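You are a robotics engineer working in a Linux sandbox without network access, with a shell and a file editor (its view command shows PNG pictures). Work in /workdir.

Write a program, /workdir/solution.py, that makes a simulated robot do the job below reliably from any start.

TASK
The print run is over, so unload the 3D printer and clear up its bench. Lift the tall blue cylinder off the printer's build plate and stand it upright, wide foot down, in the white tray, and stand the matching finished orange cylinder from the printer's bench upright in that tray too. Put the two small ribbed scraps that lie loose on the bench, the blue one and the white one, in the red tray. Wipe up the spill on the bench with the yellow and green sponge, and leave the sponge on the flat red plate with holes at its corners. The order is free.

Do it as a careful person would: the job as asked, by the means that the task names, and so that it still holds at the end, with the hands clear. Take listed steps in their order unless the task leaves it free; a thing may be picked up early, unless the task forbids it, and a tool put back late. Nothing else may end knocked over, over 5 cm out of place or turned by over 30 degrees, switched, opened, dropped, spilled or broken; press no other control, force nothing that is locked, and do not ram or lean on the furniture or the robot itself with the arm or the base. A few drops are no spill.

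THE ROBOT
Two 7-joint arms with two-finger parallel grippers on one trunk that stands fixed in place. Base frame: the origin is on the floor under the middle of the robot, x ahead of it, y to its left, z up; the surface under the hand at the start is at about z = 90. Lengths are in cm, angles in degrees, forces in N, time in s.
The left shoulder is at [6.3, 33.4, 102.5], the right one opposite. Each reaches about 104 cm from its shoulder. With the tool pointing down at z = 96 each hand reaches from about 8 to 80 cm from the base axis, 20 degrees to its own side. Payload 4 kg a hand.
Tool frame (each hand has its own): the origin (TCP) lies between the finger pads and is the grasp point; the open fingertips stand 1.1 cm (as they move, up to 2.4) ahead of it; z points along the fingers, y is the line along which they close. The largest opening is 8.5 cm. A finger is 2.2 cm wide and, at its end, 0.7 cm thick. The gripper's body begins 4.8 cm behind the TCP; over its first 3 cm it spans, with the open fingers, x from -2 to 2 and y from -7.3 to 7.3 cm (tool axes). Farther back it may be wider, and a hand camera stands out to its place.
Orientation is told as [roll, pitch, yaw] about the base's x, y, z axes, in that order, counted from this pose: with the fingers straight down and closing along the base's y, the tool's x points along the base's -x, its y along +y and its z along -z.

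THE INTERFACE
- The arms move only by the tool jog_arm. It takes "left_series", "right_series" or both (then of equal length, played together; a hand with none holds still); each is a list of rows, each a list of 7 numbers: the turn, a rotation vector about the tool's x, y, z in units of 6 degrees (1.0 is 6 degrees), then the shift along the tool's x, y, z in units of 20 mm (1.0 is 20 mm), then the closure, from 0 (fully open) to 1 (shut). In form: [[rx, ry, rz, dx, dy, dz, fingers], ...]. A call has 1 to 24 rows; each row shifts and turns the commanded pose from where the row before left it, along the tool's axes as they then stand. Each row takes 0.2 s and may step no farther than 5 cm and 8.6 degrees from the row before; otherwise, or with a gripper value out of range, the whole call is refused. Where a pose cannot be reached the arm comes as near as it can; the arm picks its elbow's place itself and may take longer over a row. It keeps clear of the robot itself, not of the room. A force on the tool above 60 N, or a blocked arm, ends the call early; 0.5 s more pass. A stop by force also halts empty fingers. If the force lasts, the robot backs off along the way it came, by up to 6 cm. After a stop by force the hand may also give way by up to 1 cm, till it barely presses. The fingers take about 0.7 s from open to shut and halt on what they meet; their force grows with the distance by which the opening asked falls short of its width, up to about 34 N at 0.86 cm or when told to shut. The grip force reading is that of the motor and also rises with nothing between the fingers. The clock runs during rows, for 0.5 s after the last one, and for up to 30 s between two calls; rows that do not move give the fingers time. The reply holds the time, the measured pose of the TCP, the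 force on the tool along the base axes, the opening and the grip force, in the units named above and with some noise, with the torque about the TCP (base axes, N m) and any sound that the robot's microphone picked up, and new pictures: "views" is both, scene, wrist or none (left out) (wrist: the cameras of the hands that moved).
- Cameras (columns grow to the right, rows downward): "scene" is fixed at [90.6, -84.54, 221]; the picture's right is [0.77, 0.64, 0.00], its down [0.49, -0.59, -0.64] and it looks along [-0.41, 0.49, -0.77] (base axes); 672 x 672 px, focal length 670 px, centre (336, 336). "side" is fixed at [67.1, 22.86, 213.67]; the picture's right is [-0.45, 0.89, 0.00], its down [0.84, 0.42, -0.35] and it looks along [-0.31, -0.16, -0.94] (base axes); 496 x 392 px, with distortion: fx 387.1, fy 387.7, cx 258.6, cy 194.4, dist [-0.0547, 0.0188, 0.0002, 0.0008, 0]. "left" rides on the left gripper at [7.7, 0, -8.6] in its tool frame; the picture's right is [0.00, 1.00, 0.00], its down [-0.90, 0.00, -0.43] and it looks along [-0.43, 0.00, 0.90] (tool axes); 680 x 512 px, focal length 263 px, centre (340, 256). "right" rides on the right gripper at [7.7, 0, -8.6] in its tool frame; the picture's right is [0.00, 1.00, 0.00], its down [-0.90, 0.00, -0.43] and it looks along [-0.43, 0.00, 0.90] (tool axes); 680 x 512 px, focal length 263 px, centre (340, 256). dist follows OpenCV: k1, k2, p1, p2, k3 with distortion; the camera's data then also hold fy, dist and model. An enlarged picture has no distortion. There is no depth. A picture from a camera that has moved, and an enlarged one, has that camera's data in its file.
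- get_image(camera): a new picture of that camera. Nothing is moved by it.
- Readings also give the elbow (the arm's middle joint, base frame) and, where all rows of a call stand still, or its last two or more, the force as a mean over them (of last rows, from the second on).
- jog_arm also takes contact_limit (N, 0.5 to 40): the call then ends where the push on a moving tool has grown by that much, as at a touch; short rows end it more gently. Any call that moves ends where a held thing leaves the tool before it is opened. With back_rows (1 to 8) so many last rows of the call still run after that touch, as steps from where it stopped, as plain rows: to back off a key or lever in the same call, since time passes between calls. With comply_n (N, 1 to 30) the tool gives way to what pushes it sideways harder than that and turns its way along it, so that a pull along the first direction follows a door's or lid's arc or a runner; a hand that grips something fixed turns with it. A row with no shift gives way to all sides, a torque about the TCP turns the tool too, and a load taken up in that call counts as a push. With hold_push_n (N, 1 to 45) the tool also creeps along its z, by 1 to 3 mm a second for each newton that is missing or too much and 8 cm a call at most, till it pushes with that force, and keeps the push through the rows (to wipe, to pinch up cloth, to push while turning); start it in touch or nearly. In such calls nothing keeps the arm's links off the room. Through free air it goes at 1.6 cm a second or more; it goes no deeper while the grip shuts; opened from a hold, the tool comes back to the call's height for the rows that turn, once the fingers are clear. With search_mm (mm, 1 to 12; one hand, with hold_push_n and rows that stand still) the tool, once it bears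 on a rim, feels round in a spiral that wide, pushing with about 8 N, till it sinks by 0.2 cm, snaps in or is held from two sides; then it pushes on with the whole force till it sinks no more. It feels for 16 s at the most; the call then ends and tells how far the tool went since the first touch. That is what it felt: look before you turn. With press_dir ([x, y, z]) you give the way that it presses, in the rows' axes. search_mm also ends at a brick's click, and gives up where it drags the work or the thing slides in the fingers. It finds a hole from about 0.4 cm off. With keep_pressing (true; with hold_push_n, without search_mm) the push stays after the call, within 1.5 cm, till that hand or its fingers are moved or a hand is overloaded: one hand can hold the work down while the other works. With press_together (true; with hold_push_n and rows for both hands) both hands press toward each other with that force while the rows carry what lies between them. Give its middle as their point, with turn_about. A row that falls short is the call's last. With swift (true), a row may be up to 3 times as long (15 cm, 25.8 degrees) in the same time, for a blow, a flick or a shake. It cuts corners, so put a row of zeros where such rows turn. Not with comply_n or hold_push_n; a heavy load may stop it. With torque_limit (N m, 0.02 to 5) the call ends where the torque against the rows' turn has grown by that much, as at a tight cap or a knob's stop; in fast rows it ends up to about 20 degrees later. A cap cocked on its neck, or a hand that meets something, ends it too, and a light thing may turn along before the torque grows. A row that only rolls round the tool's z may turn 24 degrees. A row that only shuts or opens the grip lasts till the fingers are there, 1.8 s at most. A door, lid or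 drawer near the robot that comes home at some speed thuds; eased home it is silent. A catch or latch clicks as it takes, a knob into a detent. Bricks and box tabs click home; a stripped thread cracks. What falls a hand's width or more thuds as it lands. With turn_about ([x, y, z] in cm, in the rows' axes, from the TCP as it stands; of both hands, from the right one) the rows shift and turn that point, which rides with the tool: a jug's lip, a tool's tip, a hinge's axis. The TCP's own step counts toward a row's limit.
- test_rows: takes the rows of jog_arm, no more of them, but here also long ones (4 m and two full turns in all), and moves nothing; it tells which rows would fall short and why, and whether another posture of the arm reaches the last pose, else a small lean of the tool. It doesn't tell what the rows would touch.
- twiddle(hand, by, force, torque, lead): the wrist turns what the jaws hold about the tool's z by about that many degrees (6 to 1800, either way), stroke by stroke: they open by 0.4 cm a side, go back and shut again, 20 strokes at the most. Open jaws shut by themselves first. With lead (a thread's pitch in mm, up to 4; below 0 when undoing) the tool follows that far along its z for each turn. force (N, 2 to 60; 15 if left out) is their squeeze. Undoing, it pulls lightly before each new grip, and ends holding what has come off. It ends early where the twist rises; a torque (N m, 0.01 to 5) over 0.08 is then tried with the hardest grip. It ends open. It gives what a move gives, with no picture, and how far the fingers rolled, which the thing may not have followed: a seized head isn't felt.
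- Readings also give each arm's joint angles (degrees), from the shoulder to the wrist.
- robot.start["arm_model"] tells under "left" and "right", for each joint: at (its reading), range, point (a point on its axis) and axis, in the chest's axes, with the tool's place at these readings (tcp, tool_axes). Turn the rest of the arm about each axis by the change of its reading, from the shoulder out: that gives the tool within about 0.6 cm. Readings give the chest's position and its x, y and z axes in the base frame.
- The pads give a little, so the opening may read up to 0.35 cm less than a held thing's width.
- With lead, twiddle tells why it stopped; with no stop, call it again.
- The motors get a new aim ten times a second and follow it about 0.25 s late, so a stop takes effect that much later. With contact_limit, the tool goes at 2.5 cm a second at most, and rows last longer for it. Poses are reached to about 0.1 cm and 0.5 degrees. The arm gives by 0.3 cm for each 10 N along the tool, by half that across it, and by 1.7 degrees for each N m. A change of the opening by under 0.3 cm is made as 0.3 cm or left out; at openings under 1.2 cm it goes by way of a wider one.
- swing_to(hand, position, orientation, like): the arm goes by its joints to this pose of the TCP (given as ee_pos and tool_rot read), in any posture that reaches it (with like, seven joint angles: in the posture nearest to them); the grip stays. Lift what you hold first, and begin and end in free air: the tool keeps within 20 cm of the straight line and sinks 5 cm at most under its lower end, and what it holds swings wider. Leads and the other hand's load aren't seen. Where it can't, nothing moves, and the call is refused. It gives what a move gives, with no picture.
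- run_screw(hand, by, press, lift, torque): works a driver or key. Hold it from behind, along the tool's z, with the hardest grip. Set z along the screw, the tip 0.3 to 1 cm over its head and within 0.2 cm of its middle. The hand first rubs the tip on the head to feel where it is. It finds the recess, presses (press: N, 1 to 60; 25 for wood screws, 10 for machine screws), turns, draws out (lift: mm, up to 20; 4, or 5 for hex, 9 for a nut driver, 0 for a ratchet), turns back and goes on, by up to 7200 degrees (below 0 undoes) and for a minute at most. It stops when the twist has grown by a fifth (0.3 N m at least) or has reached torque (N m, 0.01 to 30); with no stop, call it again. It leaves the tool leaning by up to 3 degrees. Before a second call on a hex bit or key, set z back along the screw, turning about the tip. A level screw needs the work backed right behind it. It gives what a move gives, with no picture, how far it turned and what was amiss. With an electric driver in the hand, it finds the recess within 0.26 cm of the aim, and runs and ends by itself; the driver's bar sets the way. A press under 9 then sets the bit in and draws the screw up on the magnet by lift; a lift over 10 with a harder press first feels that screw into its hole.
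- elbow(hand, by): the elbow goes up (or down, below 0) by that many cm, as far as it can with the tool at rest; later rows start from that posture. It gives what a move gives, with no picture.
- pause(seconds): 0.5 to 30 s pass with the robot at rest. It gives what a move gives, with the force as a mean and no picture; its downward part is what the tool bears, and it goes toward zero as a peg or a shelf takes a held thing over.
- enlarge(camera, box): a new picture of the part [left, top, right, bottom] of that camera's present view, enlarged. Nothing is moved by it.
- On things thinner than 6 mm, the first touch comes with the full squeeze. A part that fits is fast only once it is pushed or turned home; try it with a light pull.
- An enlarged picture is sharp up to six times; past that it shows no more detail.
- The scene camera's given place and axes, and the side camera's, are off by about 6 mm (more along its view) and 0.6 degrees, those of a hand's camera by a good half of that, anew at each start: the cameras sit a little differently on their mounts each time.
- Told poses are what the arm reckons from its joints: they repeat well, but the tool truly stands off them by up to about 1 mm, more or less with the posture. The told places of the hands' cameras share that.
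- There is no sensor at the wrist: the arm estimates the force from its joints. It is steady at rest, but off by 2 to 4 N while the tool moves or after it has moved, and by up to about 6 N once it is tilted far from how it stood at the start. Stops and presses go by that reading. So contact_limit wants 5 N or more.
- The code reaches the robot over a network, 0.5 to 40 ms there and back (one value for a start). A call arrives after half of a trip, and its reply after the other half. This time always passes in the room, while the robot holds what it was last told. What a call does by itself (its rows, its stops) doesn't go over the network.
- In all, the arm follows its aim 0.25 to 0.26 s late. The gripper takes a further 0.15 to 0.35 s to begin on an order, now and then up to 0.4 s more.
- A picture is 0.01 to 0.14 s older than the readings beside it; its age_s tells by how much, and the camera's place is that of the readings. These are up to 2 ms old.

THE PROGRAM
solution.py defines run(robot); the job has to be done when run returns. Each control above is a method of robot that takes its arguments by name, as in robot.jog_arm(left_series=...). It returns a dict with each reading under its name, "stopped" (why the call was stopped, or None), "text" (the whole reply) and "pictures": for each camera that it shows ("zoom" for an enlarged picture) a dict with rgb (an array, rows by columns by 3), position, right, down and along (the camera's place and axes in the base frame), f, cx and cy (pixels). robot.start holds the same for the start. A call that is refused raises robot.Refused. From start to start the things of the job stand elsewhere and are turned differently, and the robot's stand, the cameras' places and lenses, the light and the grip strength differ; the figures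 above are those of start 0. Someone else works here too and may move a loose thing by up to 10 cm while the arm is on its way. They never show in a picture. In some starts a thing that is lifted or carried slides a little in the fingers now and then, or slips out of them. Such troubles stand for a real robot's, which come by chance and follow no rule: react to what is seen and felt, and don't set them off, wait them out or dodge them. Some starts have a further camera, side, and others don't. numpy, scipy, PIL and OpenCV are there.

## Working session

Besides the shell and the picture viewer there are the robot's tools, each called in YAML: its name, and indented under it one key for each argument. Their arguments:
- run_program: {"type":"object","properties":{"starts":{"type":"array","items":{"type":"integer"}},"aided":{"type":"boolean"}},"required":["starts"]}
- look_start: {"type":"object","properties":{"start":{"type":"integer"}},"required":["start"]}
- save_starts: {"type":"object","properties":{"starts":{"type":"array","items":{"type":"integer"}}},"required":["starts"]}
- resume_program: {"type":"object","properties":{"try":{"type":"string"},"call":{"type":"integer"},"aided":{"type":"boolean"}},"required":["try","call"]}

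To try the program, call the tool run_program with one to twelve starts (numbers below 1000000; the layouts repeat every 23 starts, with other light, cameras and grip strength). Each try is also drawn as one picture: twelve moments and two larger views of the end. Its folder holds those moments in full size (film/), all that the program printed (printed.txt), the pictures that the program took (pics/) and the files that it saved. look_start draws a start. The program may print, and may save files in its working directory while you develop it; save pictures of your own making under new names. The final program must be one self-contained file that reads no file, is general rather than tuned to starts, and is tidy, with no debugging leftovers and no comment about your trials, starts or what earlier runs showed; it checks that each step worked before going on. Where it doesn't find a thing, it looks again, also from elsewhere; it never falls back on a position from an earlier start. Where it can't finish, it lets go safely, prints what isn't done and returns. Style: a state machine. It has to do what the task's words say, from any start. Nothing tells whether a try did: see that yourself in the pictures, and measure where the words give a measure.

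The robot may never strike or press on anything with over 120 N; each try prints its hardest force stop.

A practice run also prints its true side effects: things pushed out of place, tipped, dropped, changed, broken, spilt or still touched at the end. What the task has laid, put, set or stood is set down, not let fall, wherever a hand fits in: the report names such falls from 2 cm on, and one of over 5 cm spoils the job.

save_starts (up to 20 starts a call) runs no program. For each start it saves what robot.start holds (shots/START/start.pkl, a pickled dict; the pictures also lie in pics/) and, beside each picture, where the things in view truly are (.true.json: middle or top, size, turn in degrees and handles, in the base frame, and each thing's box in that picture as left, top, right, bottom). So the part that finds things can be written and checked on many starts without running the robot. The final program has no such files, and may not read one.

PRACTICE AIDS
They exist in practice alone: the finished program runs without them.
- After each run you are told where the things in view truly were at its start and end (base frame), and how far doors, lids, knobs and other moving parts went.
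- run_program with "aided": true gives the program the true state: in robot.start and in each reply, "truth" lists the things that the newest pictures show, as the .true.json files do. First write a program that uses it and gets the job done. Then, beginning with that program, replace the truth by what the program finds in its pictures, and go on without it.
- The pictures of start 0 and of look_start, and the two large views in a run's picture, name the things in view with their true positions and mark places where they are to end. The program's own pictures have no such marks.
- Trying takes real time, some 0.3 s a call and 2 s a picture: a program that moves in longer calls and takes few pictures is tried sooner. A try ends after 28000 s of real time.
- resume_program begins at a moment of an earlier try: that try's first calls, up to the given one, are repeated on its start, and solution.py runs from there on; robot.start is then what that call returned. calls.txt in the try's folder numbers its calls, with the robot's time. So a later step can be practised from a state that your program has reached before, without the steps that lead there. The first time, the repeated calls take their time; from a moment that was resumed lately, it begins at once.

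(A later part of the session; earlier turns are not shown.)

View /workdir/dev/m1.png

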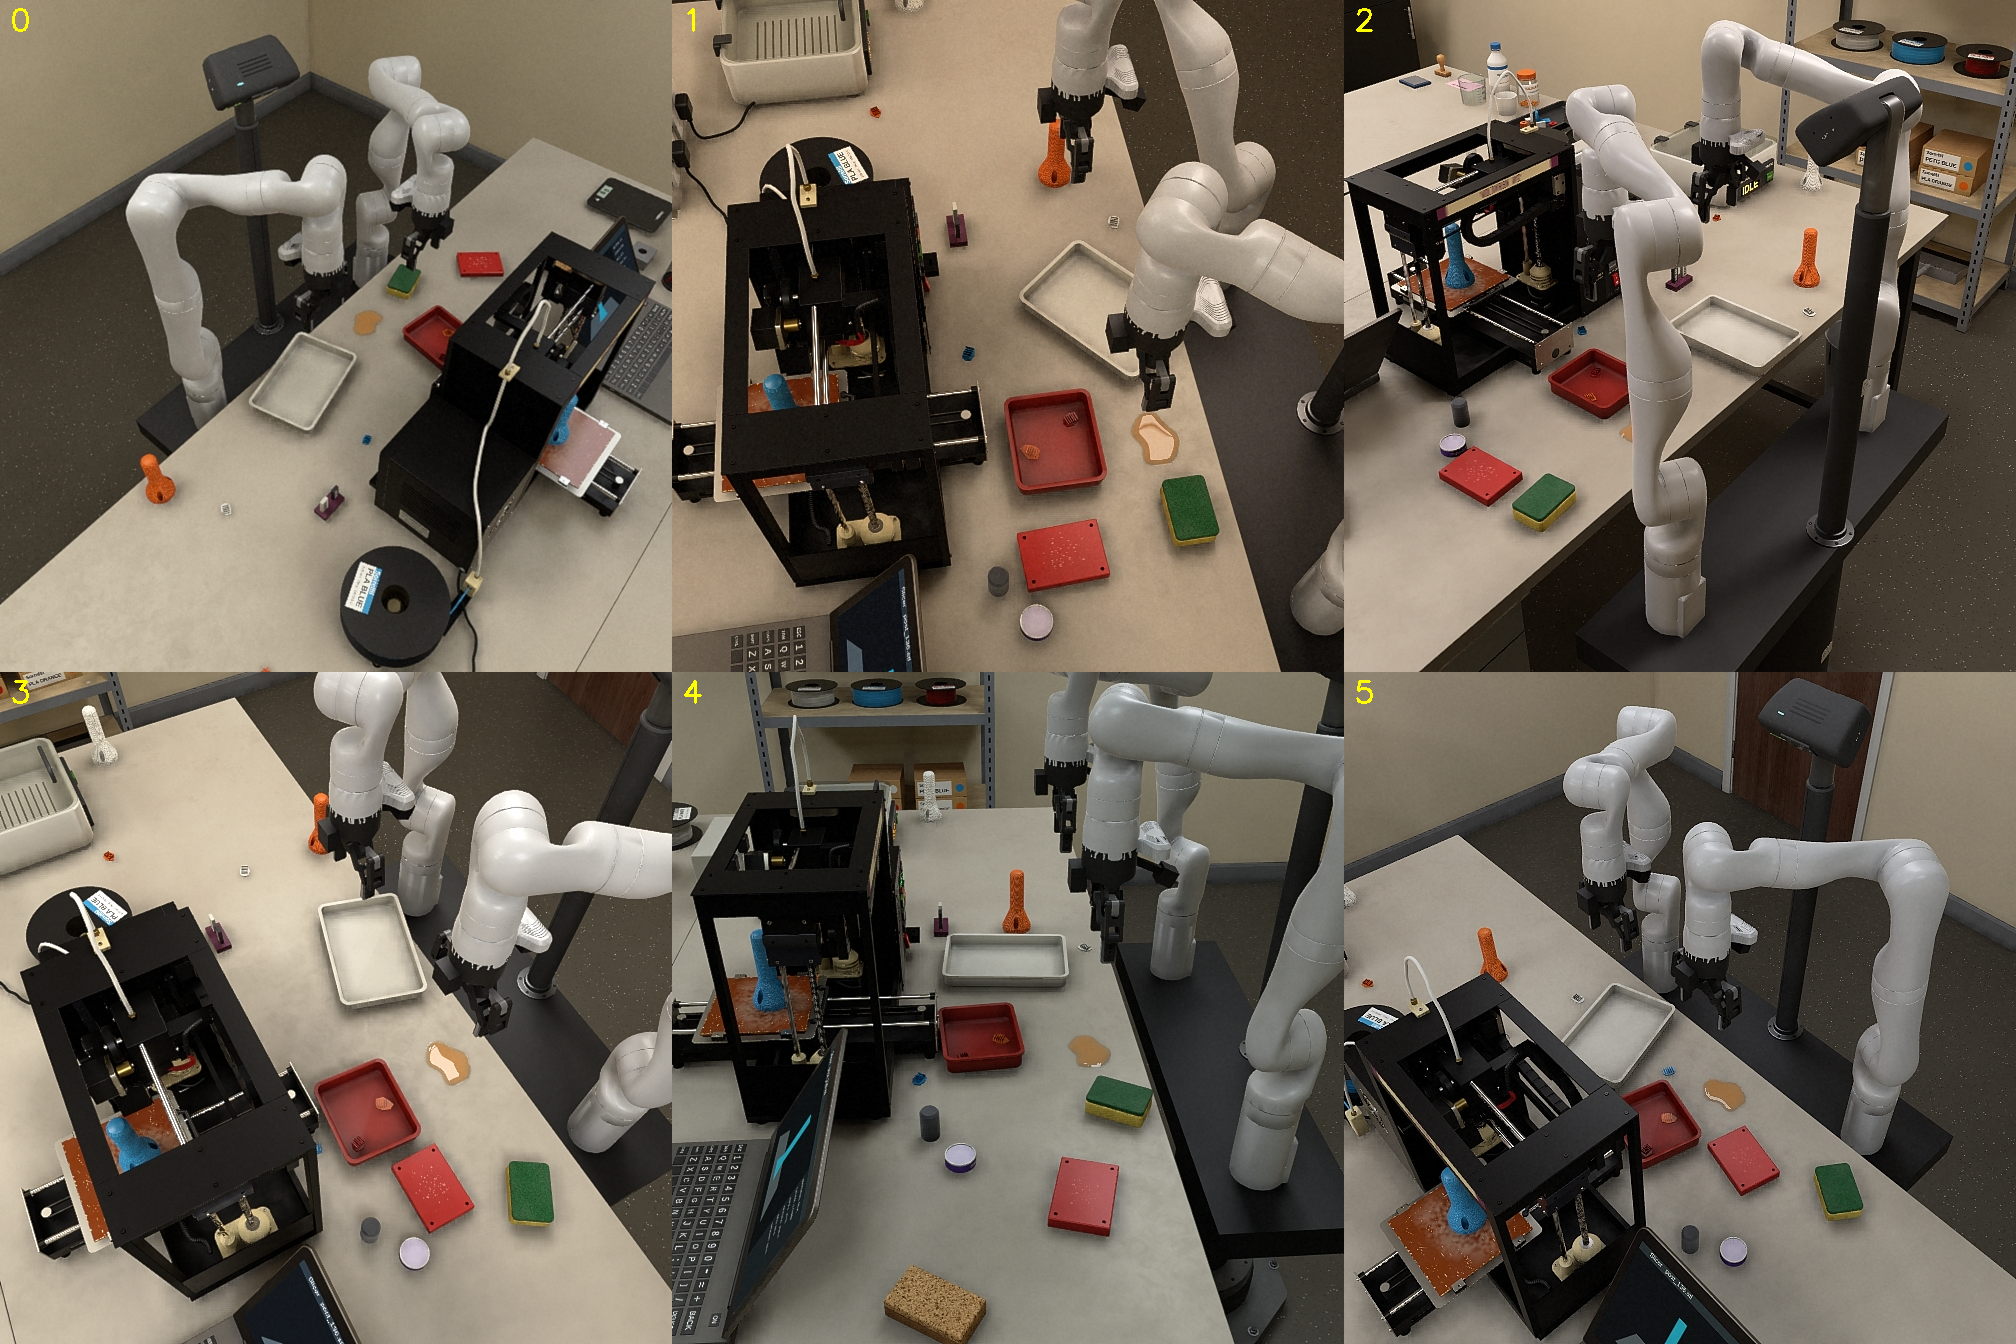

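View /workdir/dev/m2.png

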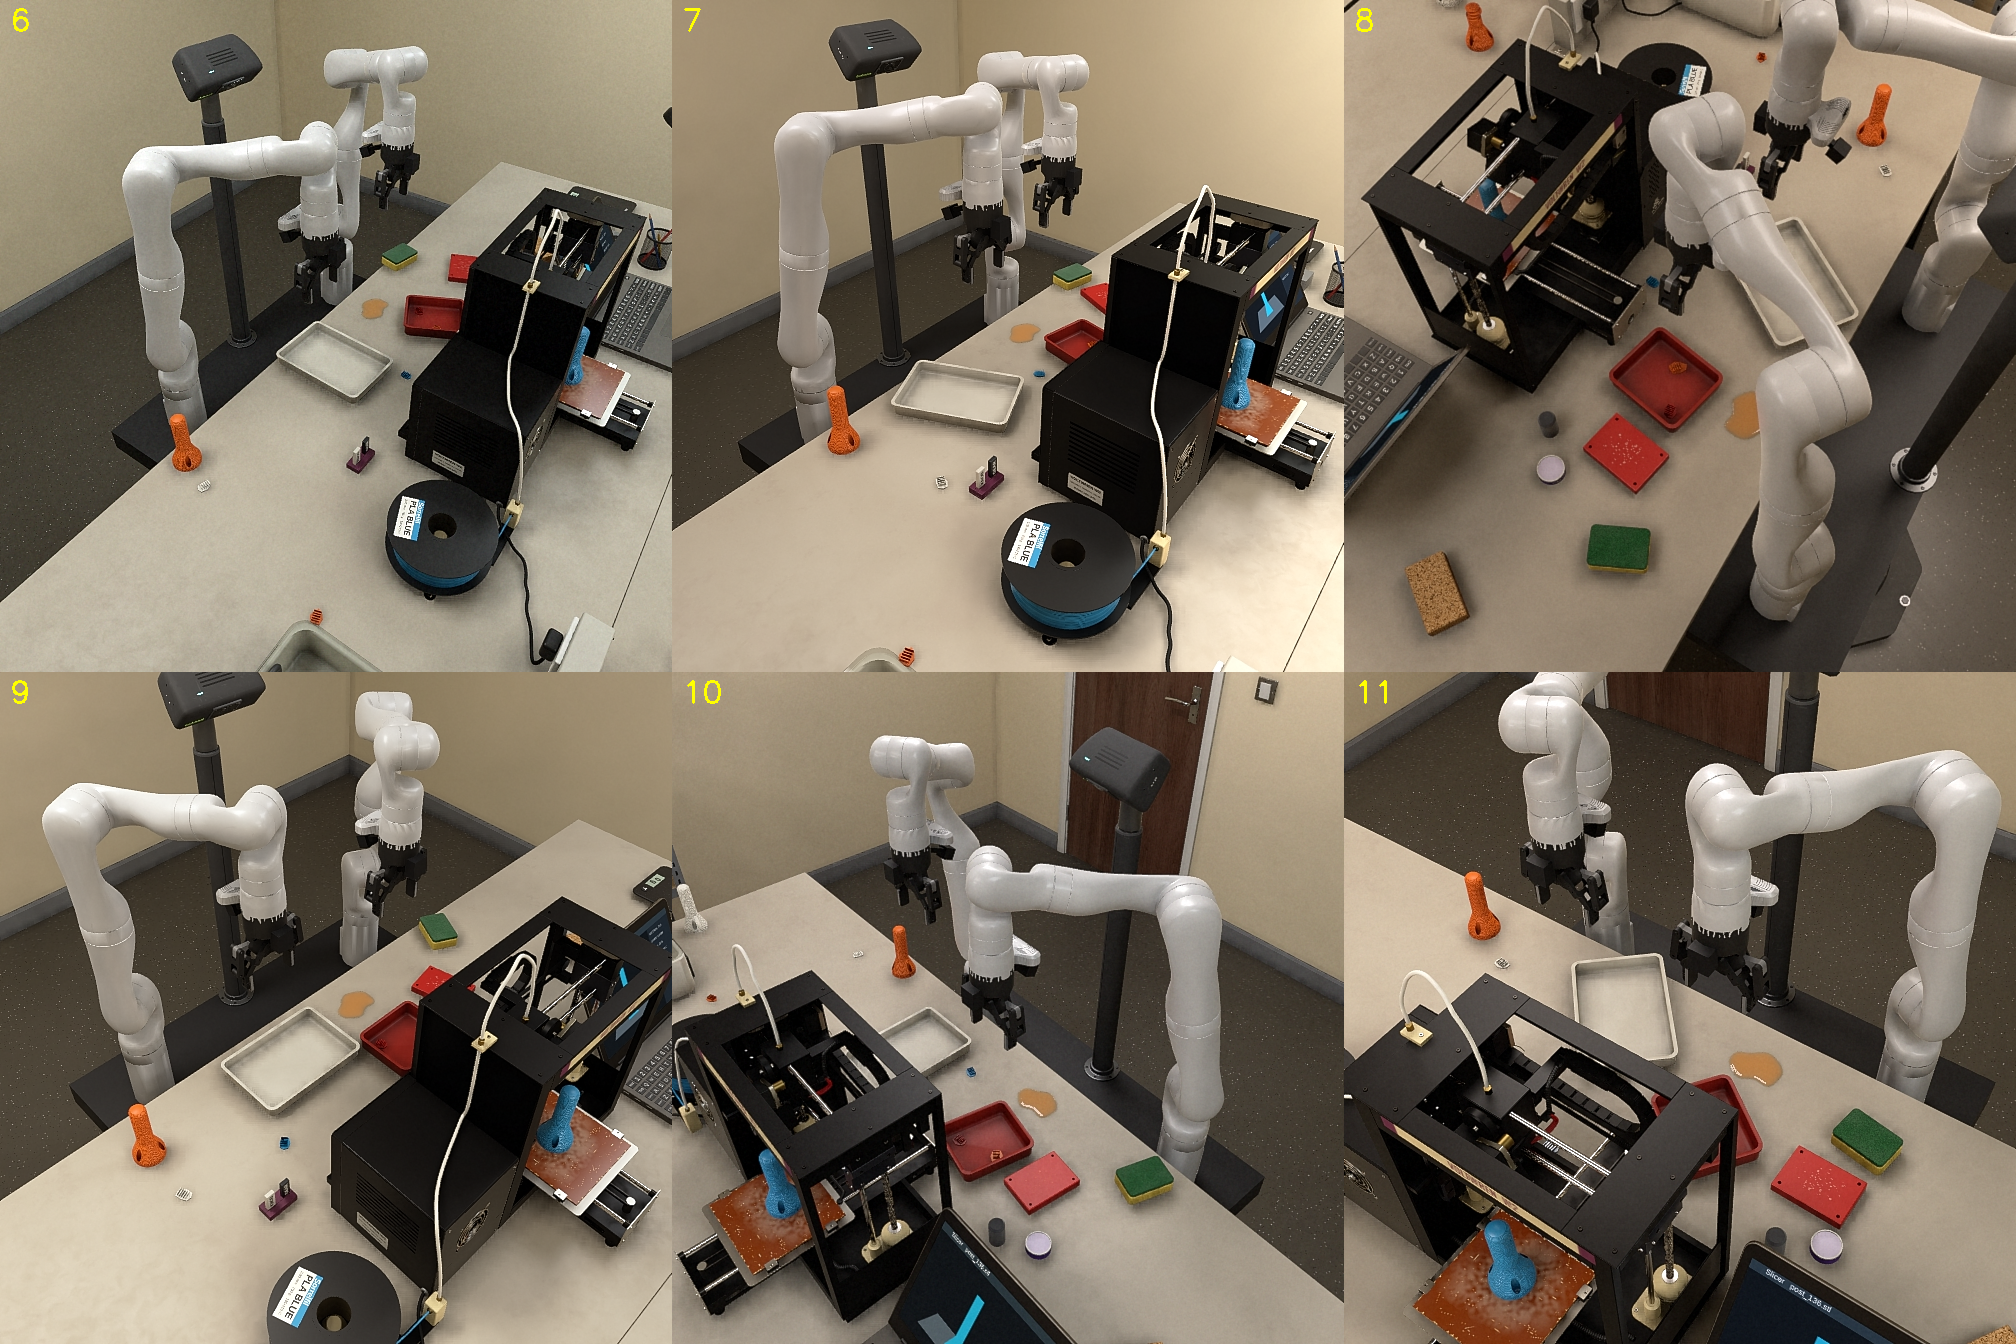

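View /workdir/dev/m3.png

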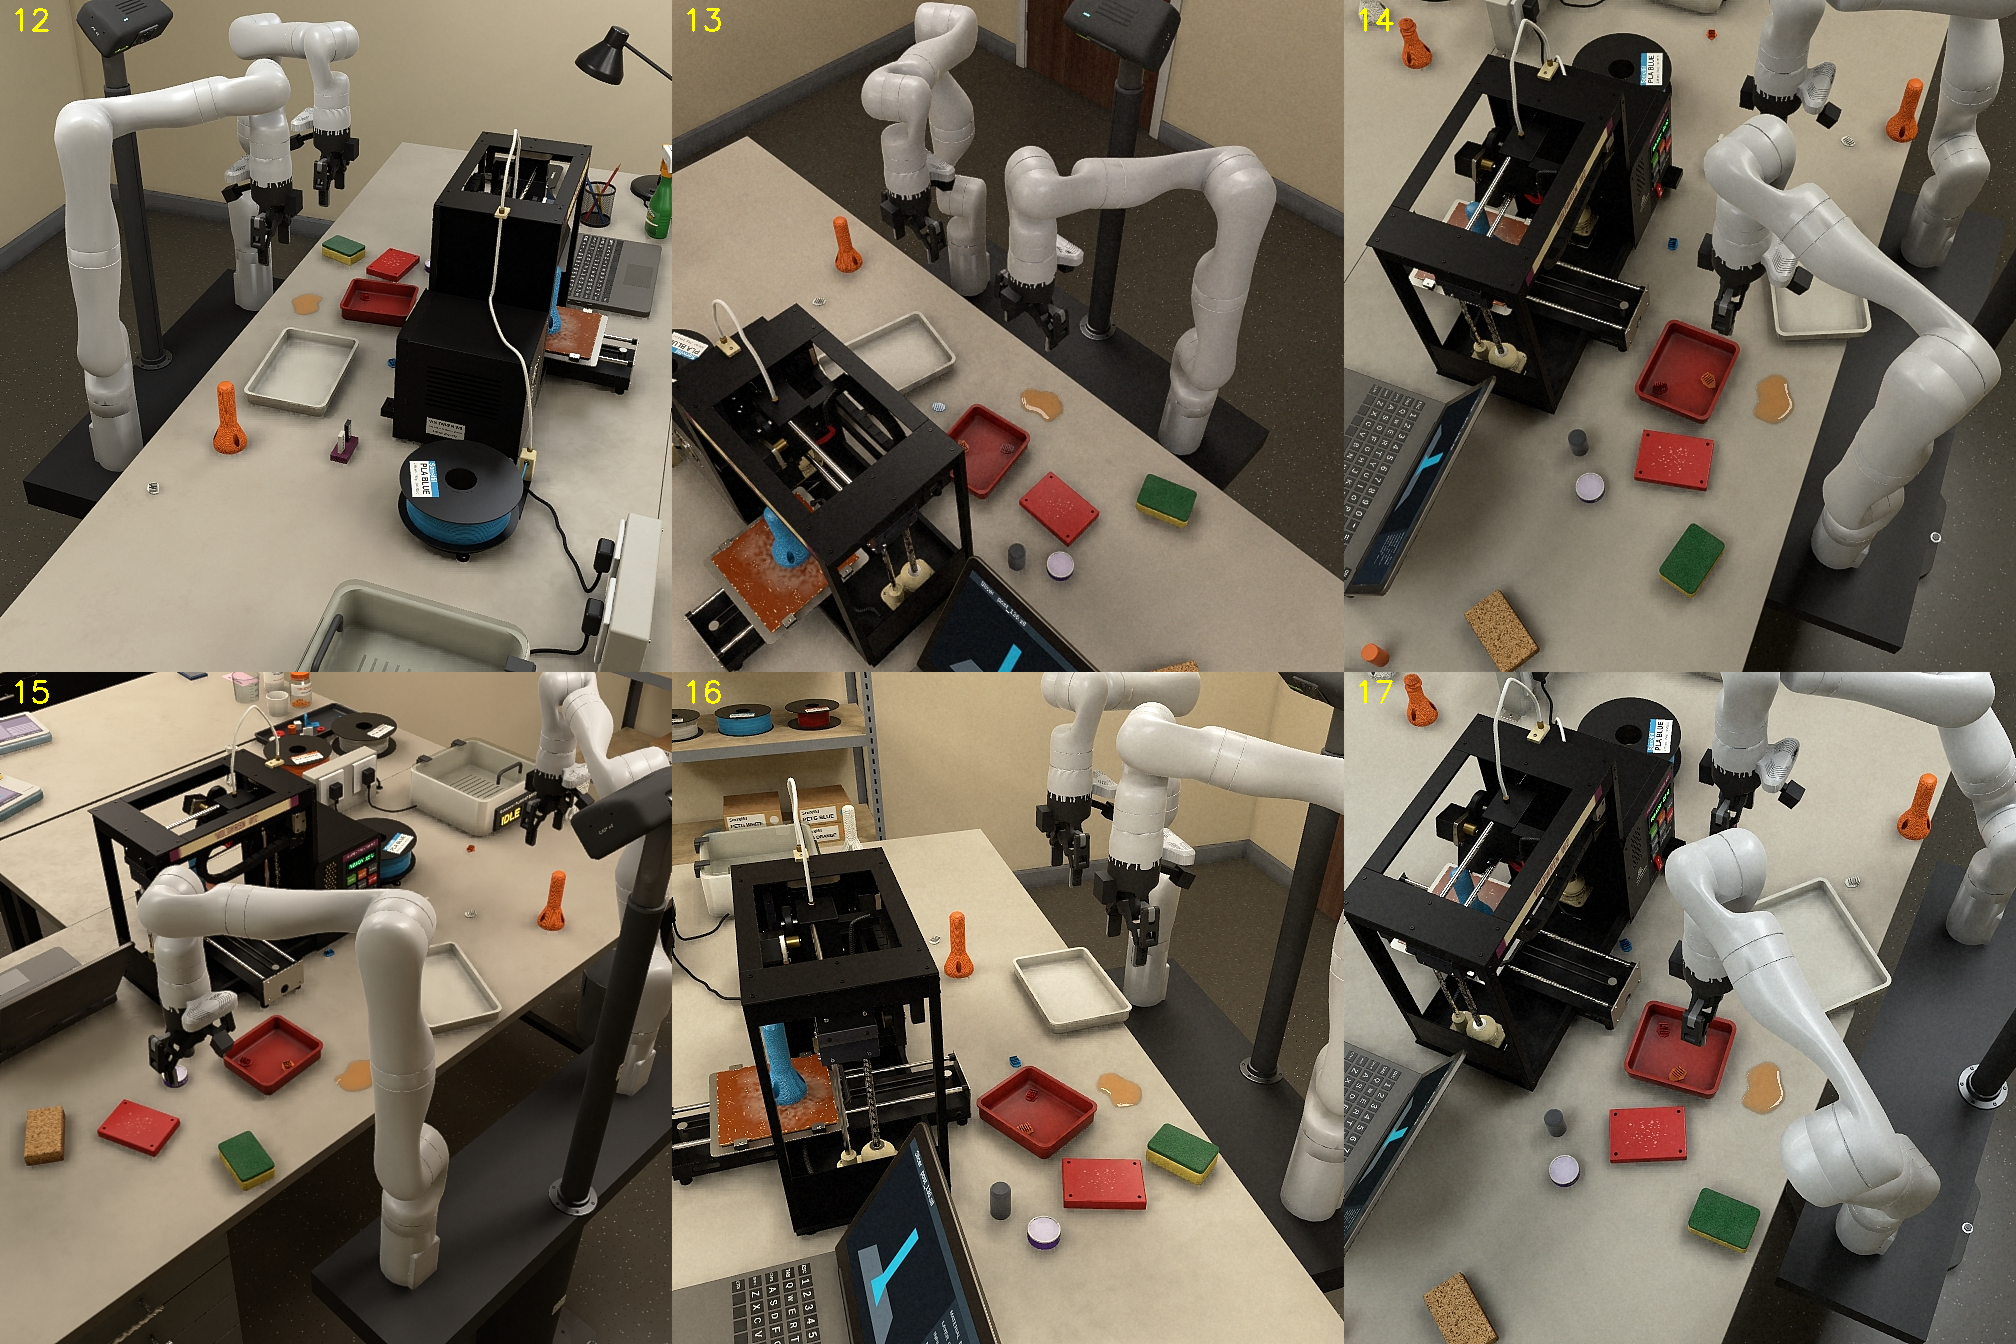

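View /workdir/dev/m4.png

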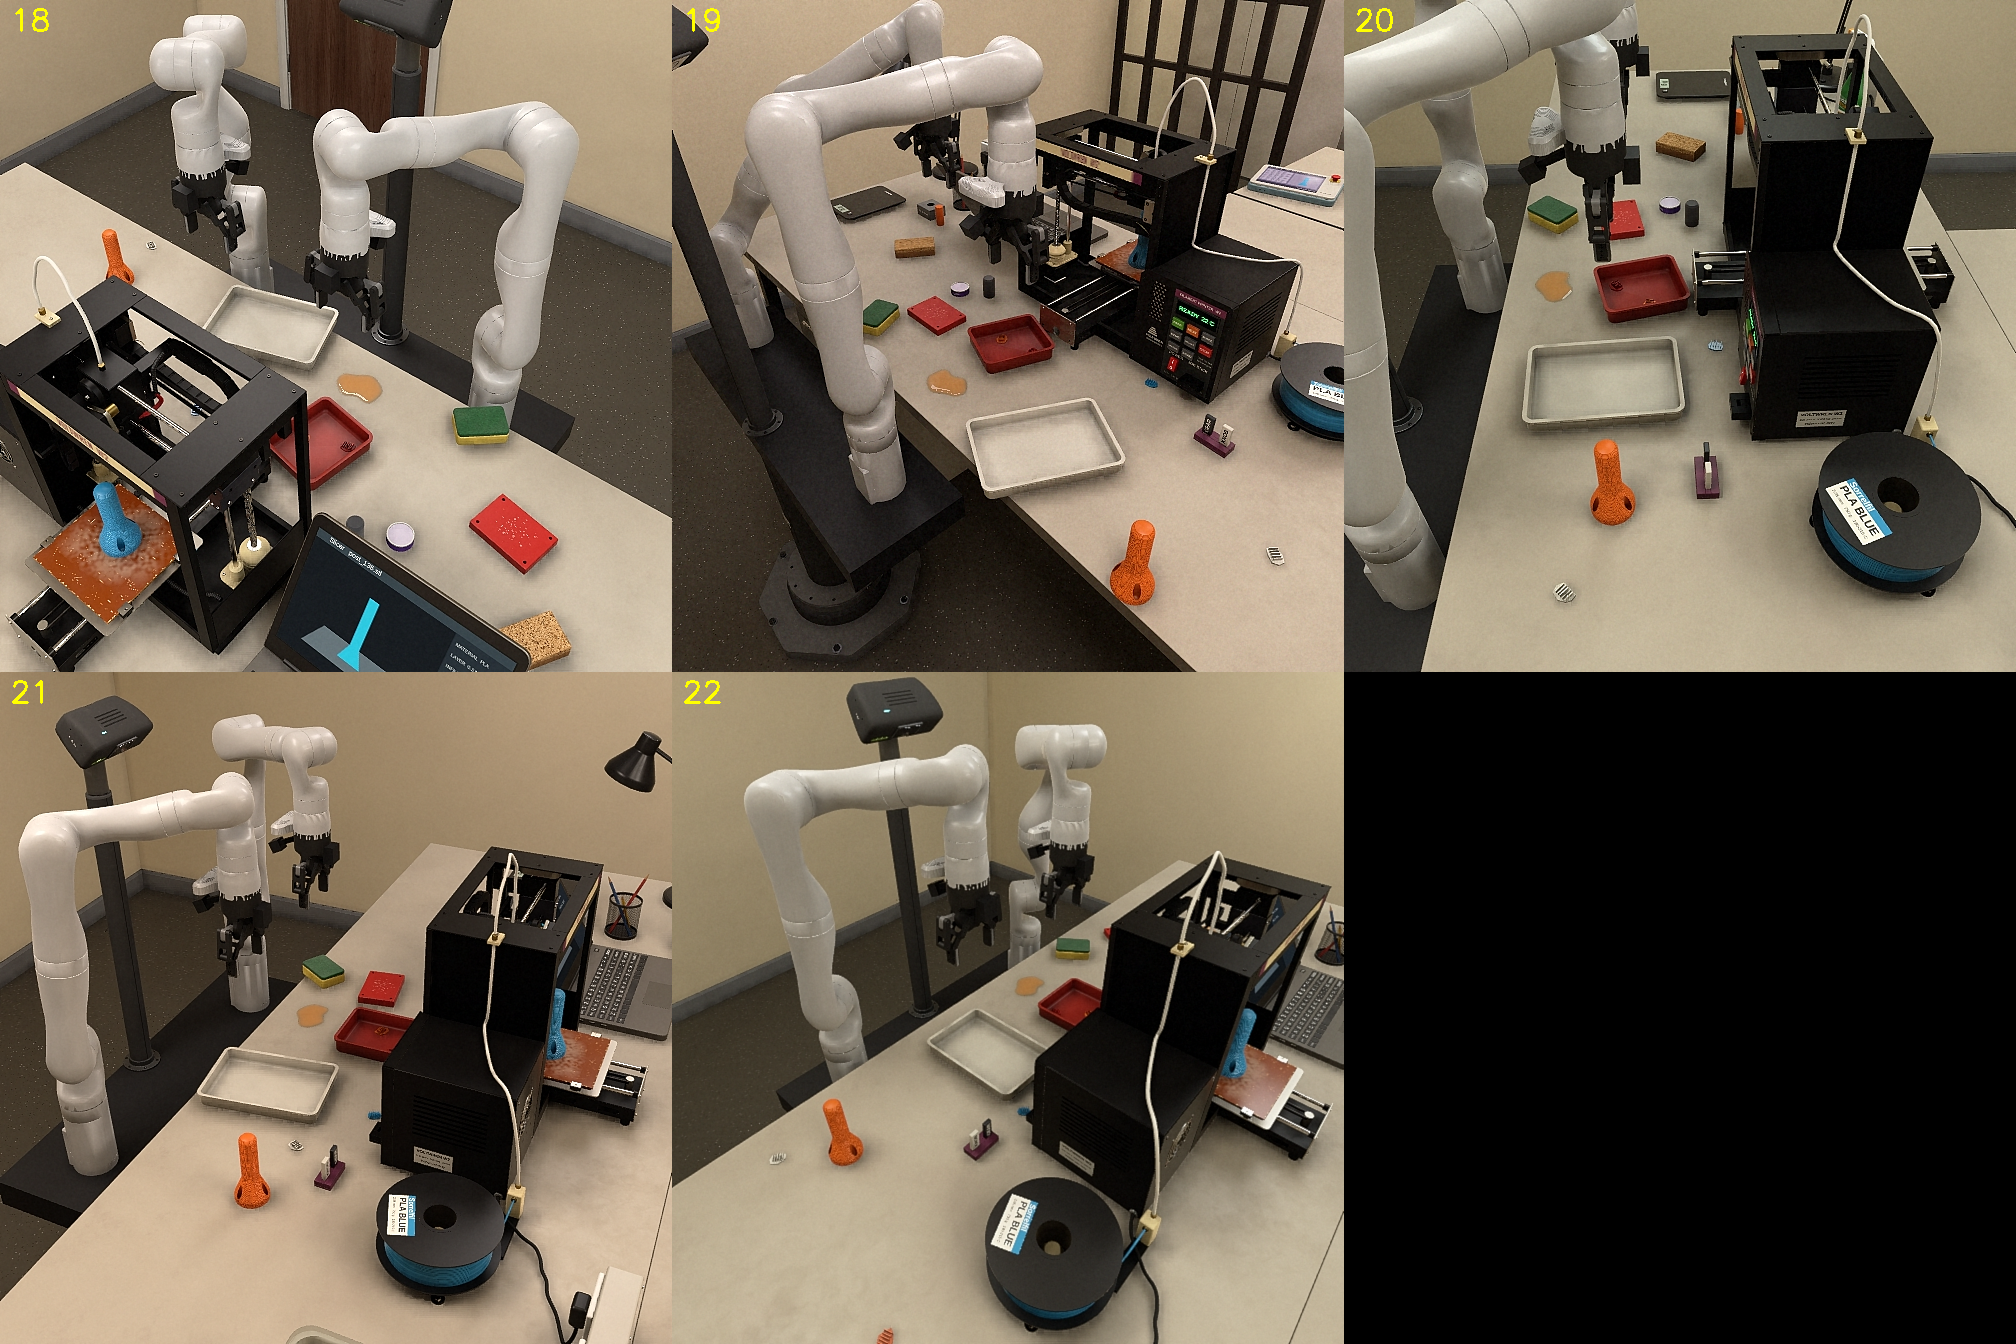

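```bash
cd /workdir; python3 - <<'E'
import json,glob
T={}
for f in glob.glob('shots/*/pics/*.true.json'):
    for t in json.load(open(f))['things']:
        T.setdefault(t['name'],(f,t))
for k,v in T.items(): print(v)
E
cat > dev/crop.py <<'E'
import sys,cv2
f,out=sys.argv[1:3]; l,t,r,b=[int(a) for a in sys.argv[3:7]]; k=float(sys.argv[7])
im=cv2.imread(f)[t:b,l:r]
if len(sys.argv)>8:
    import numpy as np
    im=(255*(im/255.)**float(sys.argv[8])).astype('uint8')
cv2.imwrite(out,cv2.resize(im,None,fx=k,fy=k,interpolation=cv2.INTER_CUBIC))
E
python3 dev/crop.py dev/m1.png dev/c.png 1344 40 1760 420 2.8 0.55
```

```text
('shots/3/pics/000_side.true.json', {'name': 'blue cylinder', 'centre': [83.3, 7.7, 106.1], 'size': [6.2, 6.2, 13.6], 'yaw': -92.0, 'tilt': 0, 'foot_top_z': [99.3, 112.9], 'box': [370, 326, 389, 337]})
('shots/3/pics/000_side.true.json', {'name': 'finished parts tray', 'top': [29.7, -14.8, 90.3], 'size': [22.4, 14.4], 'yaw': 74.0})
('shots/3/pics/000_side.true.json', {'name': 'printed cylinder', 'centre': [24.2, -46.2, 96.8], 'size': [6.2, 6.2, 13.6], 'yaw': -143.0, 'tilt': 0, 'foot_top_z': [90.0, 103.6], 'box': [130, 162, 157, 189]})
('shots/3/pics/000_side.true.json', {'name': 'support scrap', 'centre': [57.9, 16.1, 90.5], 'size': [2.7, 2.0, 0.9], 'yaw': -19.0, 'tilt': 0, 'foot_top_z': [90.0, 90.9], 'box': [362, 230, 368, 238]})
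('shots/3/pics/000_side.true.json', {'name': 'scrap tray', 'centre': [47.3, 14.9, 91.7], 'size': [15.0, 13.0, 3.5], 'yaw': 86.0, 'tilt': 0, 'foot_top_z': [90.0, 93.5], 'box': [324, 175, 382, 225]})
('shots/3/pics/000_side.true.json', {'name': 'sponge', 'centre': [30.9, 39.3, 91.6], 'corners': [[35.8, 41.5, 90.3], [30.7, 44.7, 90.3], [26.0, 37.1, 91.7], [31.1, 33.9, 90.3]], 'top_z': 93.2, 'box': [390, 122, 425, 150]})
('shots/3/pics/000_side.true.json', {'name': 'printed base plate', 'centre': [44.0, 31.0, 90.9], 'size': [12.0, 8.5, 1.8], 'yaw': -90.0, 'tilt': 0, 'foot_top_z': [90.0, 91.8], 'box': [374, 163, 419, 197]})
('shots/3/pics/000_side.true.json', {'name': 'printer print button', 'centre': [61.9, -17.1, 105.2], 'handles': [[61.6, -17.1, 105.2]], 'moves': 'slides', 'axis': [1.0, 0.0, 0.0], 'now': -0.0, 'shut_open': [0.0, 0.2]})
('shots/3/pics/000_side.true.json', {'name': 'printer heat button', 'centre': [61.9, -20.3, 105.2], 'handles': [[61.6, -20.3, 105.2]], 'moves': 'slides', 'axis': [1.0, 0.0, 0.0], 'now': -0.0, 'shut_open': [0.0, 0.2]})
('shots/3/pics/000_side.true.json', {'name': 'printer home button', 'centre': [61.9, -17.1, 102.4], 'handles': [[61.6, -17.1, 102.4]], 'moves': 'slides', 'axis': [1.0, 0.0, 0.0], 'now': -0.0, 'shut_open': [0.0, 0.2]})
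('shots/3/pics/000_side.true.json', {'name': 'printer purge button', 'centre': [61.9, -23.5, 105.2], 'handles': [[61.6, -23.5, 105.2]], 'moves': 'slides', 'axis': [1.0, 0.0, 0.0], 'now': -0.0, 'shut_open': [0.0, 0.2]})
('shots/3/pics/000_side.true.json', {'name': 'cable chain', 'centre': [65.5, 13.7, 122.9], 'moves': 'slides', 'axis': [0.0, 1.0, 0.0], 'now': 0.0, 'shut_open': [0.0, 5.2], 'box': [378, 241, 423, 256]})
('shots/3/pics/000_side.true.json', {'name': 'printer bed out button', 'centre': [61.9, -20.3, 102.4], 'handles': [[61.6, -20.3, 102.4]], 'moves': 'slides', 'axis': [1.0, 0.0, 0.0], 'now': -0.0, 'shut_open': [0.0, 0.2]})
('shots/8/pics/000_side.true.json', {'name': 'printer stop button', 'centre': [56.9, -23.5, 102.4], 'handles': [[56.6, -23.5, 102.4]], 'moves': 'slides', 'axis': [1.0, 0.0, 0.0], 'now': -0.0, 'shut_open': [0.0, 0.2]})
('shots/17/pics/000_side.true.json', {'name': 'printer unload button', 'centre': [61.9, -7.1, 99.7], 'handles': [[61.6, -7.1, 99.7]], 'moves': 'slides', 'axis': [1.0, 0.0, 0.0], 'now': -0.0, 'shut_open': [0.0, 0.2]})
('shots/17/pics/000_side.true.json', {'name': 'printer load button', 'centre': [61.9, -10.3, 99.7], 'handles': [[61.6, -10.3, 99.7]], 'moves': 'slides', 'axis': [1.0, 0.0, 0.0], 'now': -0.0, 'shut_open': [0.0, 0.2]})
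('shots/19/pics/000_side.true.json', {'name': 'open glue pot', 'centre': [47.0, -6.5, 90.9], 'size': [4.6, 4.6, 1.8], 'yaw': -90.0, 'tilt': 0, 'foot_top_z': [90.0, 91.8], 'box': [305, 255, 318, 268]})
('shots/19/pics/000_side.true.json', {'name': 'foam glue dabber', 'centre': [51.5, -12.5, 92.5], 'corners': [[52.9, -12.9, 91.6], [51.9, -11.1, 92.1], [50.1, -12.1, 92.1], [51.1, -13.9, 91.6]], 'top_z': 95.2, 'box': [288, 264, 297, 274]})
('shots/19/pics/000_side.true.json', {'name': 'laptop lid', 'centre': [68.4, 5.4, 102.2], 'handles': [[62.1, 5.4, 112.1]], 'moves': 'turns', 'axis': [0.0, -1.0, 0.0], 'pivot': [74.8, 5.4, 92.4], 'now': 123.0, 'shut_open': [0.0, 135.0], 'box': [277, 301, 408, 368]})
('shots/10/pics/000_side.true.json', {'name': 'printer gantry', 'centre': [67.3, 1.4, 121.9], 'moves': 'slides', 'axis': [0.0, 0.0, -1.0], 'now': 0.0, 'shut_open': [0.0, 16.2], 'box': [192, 212, 259, 285]})
('shots/15/pics/000_side.true.json', {'name': 'memory stick', 'centre': [60.0, -29.2, 93.0], 'size': [1.8, 0.8, 5.2], 'yaw': -90.0, 'tilt': 0, 'foot_top_z': [90.4, 95.6], 'box': [356, 128, 365, 134]})
('shots/15/pics/000_side.true.json', {'name': 'stick rack', 'centre': [60.0, -27.5, 90.7], 'size': [6.4, 3.2, 1.4], 'yaw': -90.0, 'tilt': 0, 'foot_top_z': [90.0, 91.4], 'box': [344, 128, 364, 142]})
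('shots/15/pics/000_side.true.json', {'name': 'sanding block', 'centre': [60.5, 69.0, 91.5], 'size': [11.0, 6.2, 3.0], 'yaw': -32.0, 'tilt': 0, 'foot_top_z': [90.0, 93.0], 'box': [60, 176, 93, 212]})
```

View /workdir/dev/c.png

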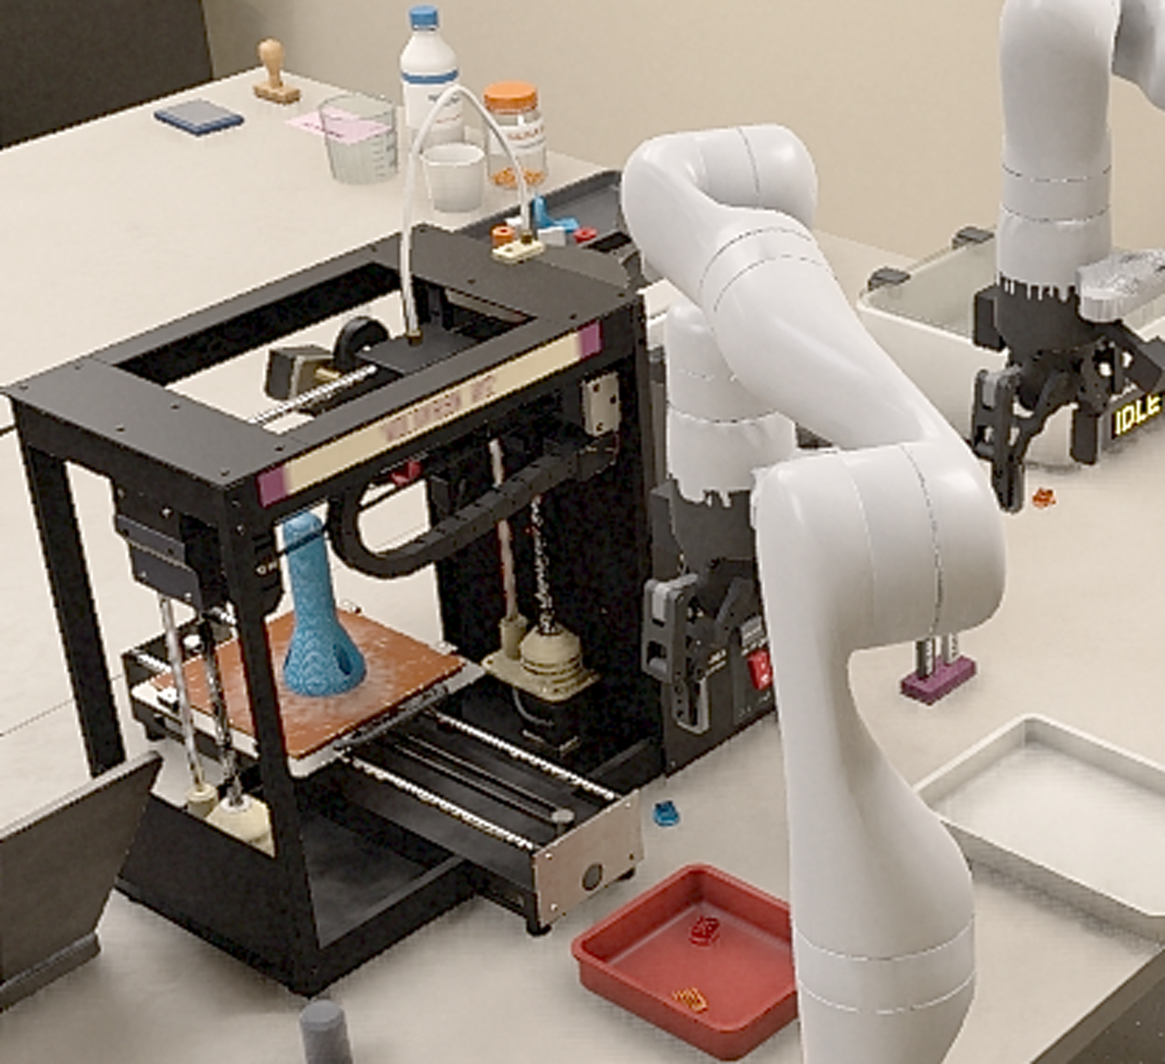

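```bash
cd /workdir; cat > dev/base.py <<'E'
import numpy as np, cv2, pickle
from scipy.spatial.transform import Rotation as Rot
R0=np.diag([-1.,1.,-1.])
def rpy(r,p,y): return Rot.from_euler('xyz',[r,p,y],degrees=True).as_matrix()@R0
def to_rpy(R): return Rot.from_matrix(R@R0).as_euler('xyz',degrees=True)
class Bot:
    def __init__(s,robot):
        s.r=robot; s.st=dict(robot.start); s.grip={'left':0.,'right':0.}; s.n=0
    def upd(s,rep):
        s.st.update(rep); return rep
    def pose(s,h): return np.array(s.st[h+'_ee_pos'],float), rpy(*s.st[h+'_tool_rot'])
    def rows(s,h,way,step=3.5,turn=7.):
        p,R=s.pose(h); out=[]
        for q,Q in way:
            q=p if q is None else np.array(q,float); Q=R if Q is None else Q
            rv=Rot.from_matrix(R.T@Q).as_rotvec()
            n=max(1,int(np.ceil(max(np.linalg.norm(q-p)/step,np.degrees(np.linalg.norm(rv))/turn))))
            d=(q-p)/n; dR=Rot.from_rotvec(rv/n).as_matrix()
            for i in range(n):
                out.append([float(v) for v in [*(np.degrees(rv/n)/6),*(R.T@d/2),s.grip[h]]]); R=R@dR
            p=q
        return out
    def move(s,h,*way,step=3.5,turn=7.,**kw):
        rows=s.rows(h,way,step,turn)
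        for i in range(0,len(rows),24):
            rep=s.upd(s.r.jog_arm(**{h+'_series':rows[i:i+24]},**kw))
            if rep['stopped']: break
        s.show(h,rep); return rep
    def show(s,h,rep):
        print(h,*[s.st[h+k] for k in ('_ee_pos','_tool_rot','_contact_force','_width','_joint angles','_elbow')],'t',s.st['time'],rep['stopped'] or '')
    def fingers(s,h,c,n=1):
        s.grip[h]=c; rep=s.upd(s.r.jog_arm(**{h+'_series':[[0]*6+[c]]*n})); s.show(h,rep); return rep
    def pic(s,c,name=None):
        p=s.r.get_image(camera=c)['pictures'][c]
        return p
    def zoom(s,c,box):
        return s.r.enlarge(camera=c,box=[int(b) for b in box])['pictures']['zoom']
def project(pic,P):
    d=np.asarray(P,float)-pic['position']
    z=d@pic['along']
    return np.stack([pic['cx']+pic['f']*(d@pic['right'])/z,pic['cy']+pic['f']*(d@pic['down'])/z],-1)
E
cat > dev/e1.py <<'E'
def run(robot):
    b=Bot(robot)
    print(robot.test_rows(left_series=b.rows('left',[((55,12.7,108),rpy(0,-90,0))],400,360))['text'])
    b.move('right',((35,-35,120),None))
    b.move('left',((50,12.7,119),rpy(0,-45,0)),((55,12.7,114),rpy(0,-90,0)))
    b.pic('left'); 
    b.pic('scene')
    s=robot.start['pictures']['scene']
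    c=project(s,[45,12.7,114]); b.zoom('scene',[c[0]-130,c[1]-130,c[0]+130,c[1]+130])
    Q=rpy(0,-90,0)@Rot.from_euler('z',180,degrees=True).as_matrix()
    print(robot.test_rows(left_series=b.rows('left',[((55,12.7,110),rpy(0,-90,0)@Rot.from_euler('z',-179,degrees=True).as_matrix())],400,360))['text'])
    print(robot.test_rows(left_series=b.rows('left',[((55,12.7,110),rpy(0,-90,0)@Rot.from_euler('z',179,degrees=True).as_matrix())],400,360))['text'])
    b.move('left',((55,12.7,119),rpy(0,-65,0)))
    b.pic('left')
    b.move('left',((55,12.7,112),rpy(0,-65,0)))
    b.pic('left')
    b.move('left',((55,22,114),rpy(0,-65,-10)))
    b.pic('left')
    b.move('left',((55,2,114),rpy(0,-65,10)))
    b.pic('left')
E
cat dev/base.py dev/e1.py > solution.py
```

```text
(no output)
```

run_program:
  starts: [4]

```text
start 4: the program ran to its end; ended at 14 s after 16 calls; force stops 0; side effects: sponge was laid on the spill, not wiped over it; picture: runs/003_start4/film.png
truly, at the start (base frame, cm): blue cylinder middle [88.3, 12.7, 106.1], turned -92.0 degrees; finished parts tray top [46.8, -11.3, 90.3], turned 176.0 degrees; printed cylinder middle [43.4, -27.4, 96.8], turned 173.0 degrees; support scrap middle [63.5, 24.1, 90.5], turned 58.0 degrees; scrap tray middle [53.0, 15.0, 91.7], turned 94.0 degrees; support scrap middle [29.7, -17.5, 90.5], turned -50.0 degrees; sponge middle [31.5, 33.1, 91.6]; printed base plate middle [39.7, 51.8, 90.9], turned 74.0 degrees; finished parts tray middle [46.8, -11.3, 91.5], turned 176.0 degrees; printer print button middle [66.9, -12.1, 105.2], slid to -0.0 (shut 0.0, open 0.2); printer heat button middle [66.9, -15.3, 105.2], slid to -0.0 (shut 0.0, open 0.2); printer home button middle [66.9,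 -12.1, 102.4], slid to -0.0 (shut 0.0, open 0.2); printer purge button middle [66.9, -18.5, 105.2], slid to -0.0 (shut 0.0, open 0.2); printer bed out button middle [66.9, -15.3, 102.4], slid to -0.0 (shut 0.0, open 0.2); support scrap middle [49.2, 14.2, 90.9], turned 158.0 degrees; printer stop button middle [66.9, -18.5, 102.4], slid to -0.0 (shut 0.0, open 0.2)
truly, at the end (base frame, cm): blue cylinder middle [88.3, 12.7, 106.1], turned -92.0 degrees; finished parts tray top [46.8, -11.3, 90.3], turned 176.0 degrees; printed cylinder middle [43.4, -27.4, 96.8], turned 173.0 degrees; support scrap middle [63.5, 24.1, 90.5], turned 58.0 degrees; scrap tray middle [53.0, 15.0, 91.7], turned 94.0 degrees; support scrap middle [29.7, -17.5, 90.5], turned -50.0 degrees; sponge middle [31.5, 33.1, 91.6]; printed base plate middle [39.7, 51.8, 90.9], turned 74.0 degrees; printer print button middle [66.9, -12.1, 105.2], slid to -0.0 (shut 0.0, open 0.2); printer home button middle [66.9, -12.1, 102.4], slid to -0.0 (shut 0.0, open 0.2); printer heat button middle [66.9, -15.3, 105.2], slid to -0.0 (shut 0.0, open 0.2); printer unload button middle [66.9, -12.1, 99.7], slid to -0.0 (shut 0.0, open 0.2); printer bed out button middle [66.9, -15.3, 102.4], slid to -0.0 (shut 0.0, open 0.2); cable chain middle [70.5, 18.7, 122.9], slid to 0.0 (shut 0.0, open 5.2); printer purge button middle [66.9, -18.5, 105.2], slid to -0.0 (shut 0.0, open 0.2); printer load button middle [66.9, -15.3, 99.7], slid to -0.0 (shut 0.0, open 0.2)
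truly, parts that move: printer print button slides from 0 (shut) to 2 (open) mm: -0 at the start, -0 to -0 on the way, -0 at the end; printer heat button slides from 0 (shut) to 2 (open) mm: -0 at the start, -0 to -0 on the way, -0 at the end; printer home button slides from 0 (shut) to 2 (open) mm: -0 at the start, -0 to -0 on the way, -0 at the end; printer purge button slides from 0 (shut) to 2 (open) mm: -0 at the start, -0 to -0 on the way, -0 at the end; printer bed out button slides from 0 (shut) to 2 (open) mm: -0 at the start, -0 to -0 on the way, -0 at the end; printer stop button slides from 0 (shut) to 2 (open) mm: -0 at the start, -0 to -0 on the way, -0 at the end; printer gantry slides from 0 (shut) to 162 (open) mm: 0 at the start, 0 to 0 on the way, 0 at the end; print head slides from 0 (shut) to 100 (open) mm: 0 at the start, 0 to 0 on the way, 0 at the end
every row is in reach
right [34.99, -34.93, 120.03] [0.0, 0.0, 0.1] [1.1, -0.1, 1.6] 8.52 [65.1, -8.2, 58.7, 81.9, 7.2, 102.3, 175.0] [4.52, -38.29, 144.21] t 3.5 
left [55.0, 12.64, 113.94] [-27.2, -89.9, 27.3] [-1.4, -2.8, 0.5] 8.52 [61.8, 18.9, 16.8, 135.8, 129.7, 68.4, 15.9] [13.0, 21.13, 142.19] t 7.5 
every row is in reach
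every row is in reach
left [54.97, 12.71, 119.06] [0.3, -65.0, -0.6] [0.2, -2.4, -0.4] 8.52 [61.8, -0.3, 18.1, 113.5, 78.5, 39.5, 83.2] [6.5, 33.28, 144.59] t 9.5 
left [54.98, 12.66, 111.98] [0.3, -65.1, 0.1] [-0.3, -1.7, 1.4] 8.52 [60.4, 5.9, 17.7, 122.2, 95.5, 37.6, 59.8] [8.68, 29.31, 144.31] t 10.7 
left [55.02, 21.95, 114.0] [-0.2, -64.9, -10.1] [0.1, -3.5, 0.6] 8.52 [60.8, -8.8, 40.2, 129.7, 125.0, 14.6, 54.7] [3.71, 38.6, 144.1] t 11.9 
left [55.1, 2.07, 114.03] [-0.6, -65.0, 10.8] [1.8, 0.0, -0.4] 8.52 [71.3, 19.8, 16.7, 99.2, 71.3, 55.6, 71.6] [11.2, 19.5, 142.0] t 13.8
```

```bash
cd /workdir; ls runs/003_start4 runs/003_start4/pics runs/003_start4/film; cat runs/003_start4/calls.txt | cut -c1-200; cat > dev/tile.py <<'E'
import sys,cv2,numpy as np
out=sys.argv[1]; n=int(sys.argv[2]); g=float(sys.argv[3]); k=float(sys.argv[4]); fs=sys.argv[5:]
ims=[cv2.imread(f) for f in fs]
ims=[cv2.resize(i,None,fx=k,fy=k,interpolation=cv2.INTER_AREA if k<1 else cv2.INTER_CUBIC) for i in ims]
H=max(i.shape[0] for i in ims); W=max(i.shape[1] for i in ims)
o=[]
for f,i in zip(fs,ims):
    c=np.zeros((H,W,3),'uint8'); c[:i.shape[0],:i.shape[1]]=(255*(i/255.)**g).astype('uint8')
    cv2.putText(c,f.split('/')[-1][:-4],(5,15),0,.5,(0,255,255),1); o.append(c)
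while len(o)%n: o.append(np.zeros_like(o[0]))
cv2.imwrite(out,np.vstack([np.hstack(o[i:i+n]) for i in range(0,len(o),n)]))
E
```

```text
runs/003_start4:
calls.txt
film
film.png
pics
printed.txt
solution.py

runs/003_start4/film:
00_0s.png
01_0s.png
02_7s.png
03_7s.png
04_7s.png
05_8s.png
06_8s.png
07_14s.png
08_14s.png
09_14s.png
10_14s.png
11_14s.png

runs/003_start4/pics:
000_left.json
000_left.png
000_right.json
000_right.png
000_scene.json
000_scene.png
000_side.json
000_side.png
005_left.json
005_left.png
006_scene.json
006_scene.png
007_zoom.json
007_zoom.png
011_left.json
011_left.png
013_left.json
013_left.png
015_left.json
015_left.png
018_left.json
018_left.png
1 0.1 s test_rows
2 3.5 s jog_arm
3 7.5 s jog_arm
4 7.5 s get_image
5 7.6 s get_image
6 7.6 s enlarge
7 7.7 s test_rows
8 7.7 s test_rows
9 9.5 s jog_arm
10 9.6 s get_image
11 10.7 s jog_arm
12 10.7 s get_image
13 11.9 s jog_arm
14 11.9 s get_image
15 13.8 s jog_arm
16 13.9 s get_image
```

```bash
cd /workdir; P=runs/003_start4/pics; python3 dev/tile.py dev/c.png 3 0.6 1 $P/005_left.png $P/011_left.png $P/013_left.png $P/015_left.png $P/018_left.png $P/007_zoom.png
```

```text
(no output)
```

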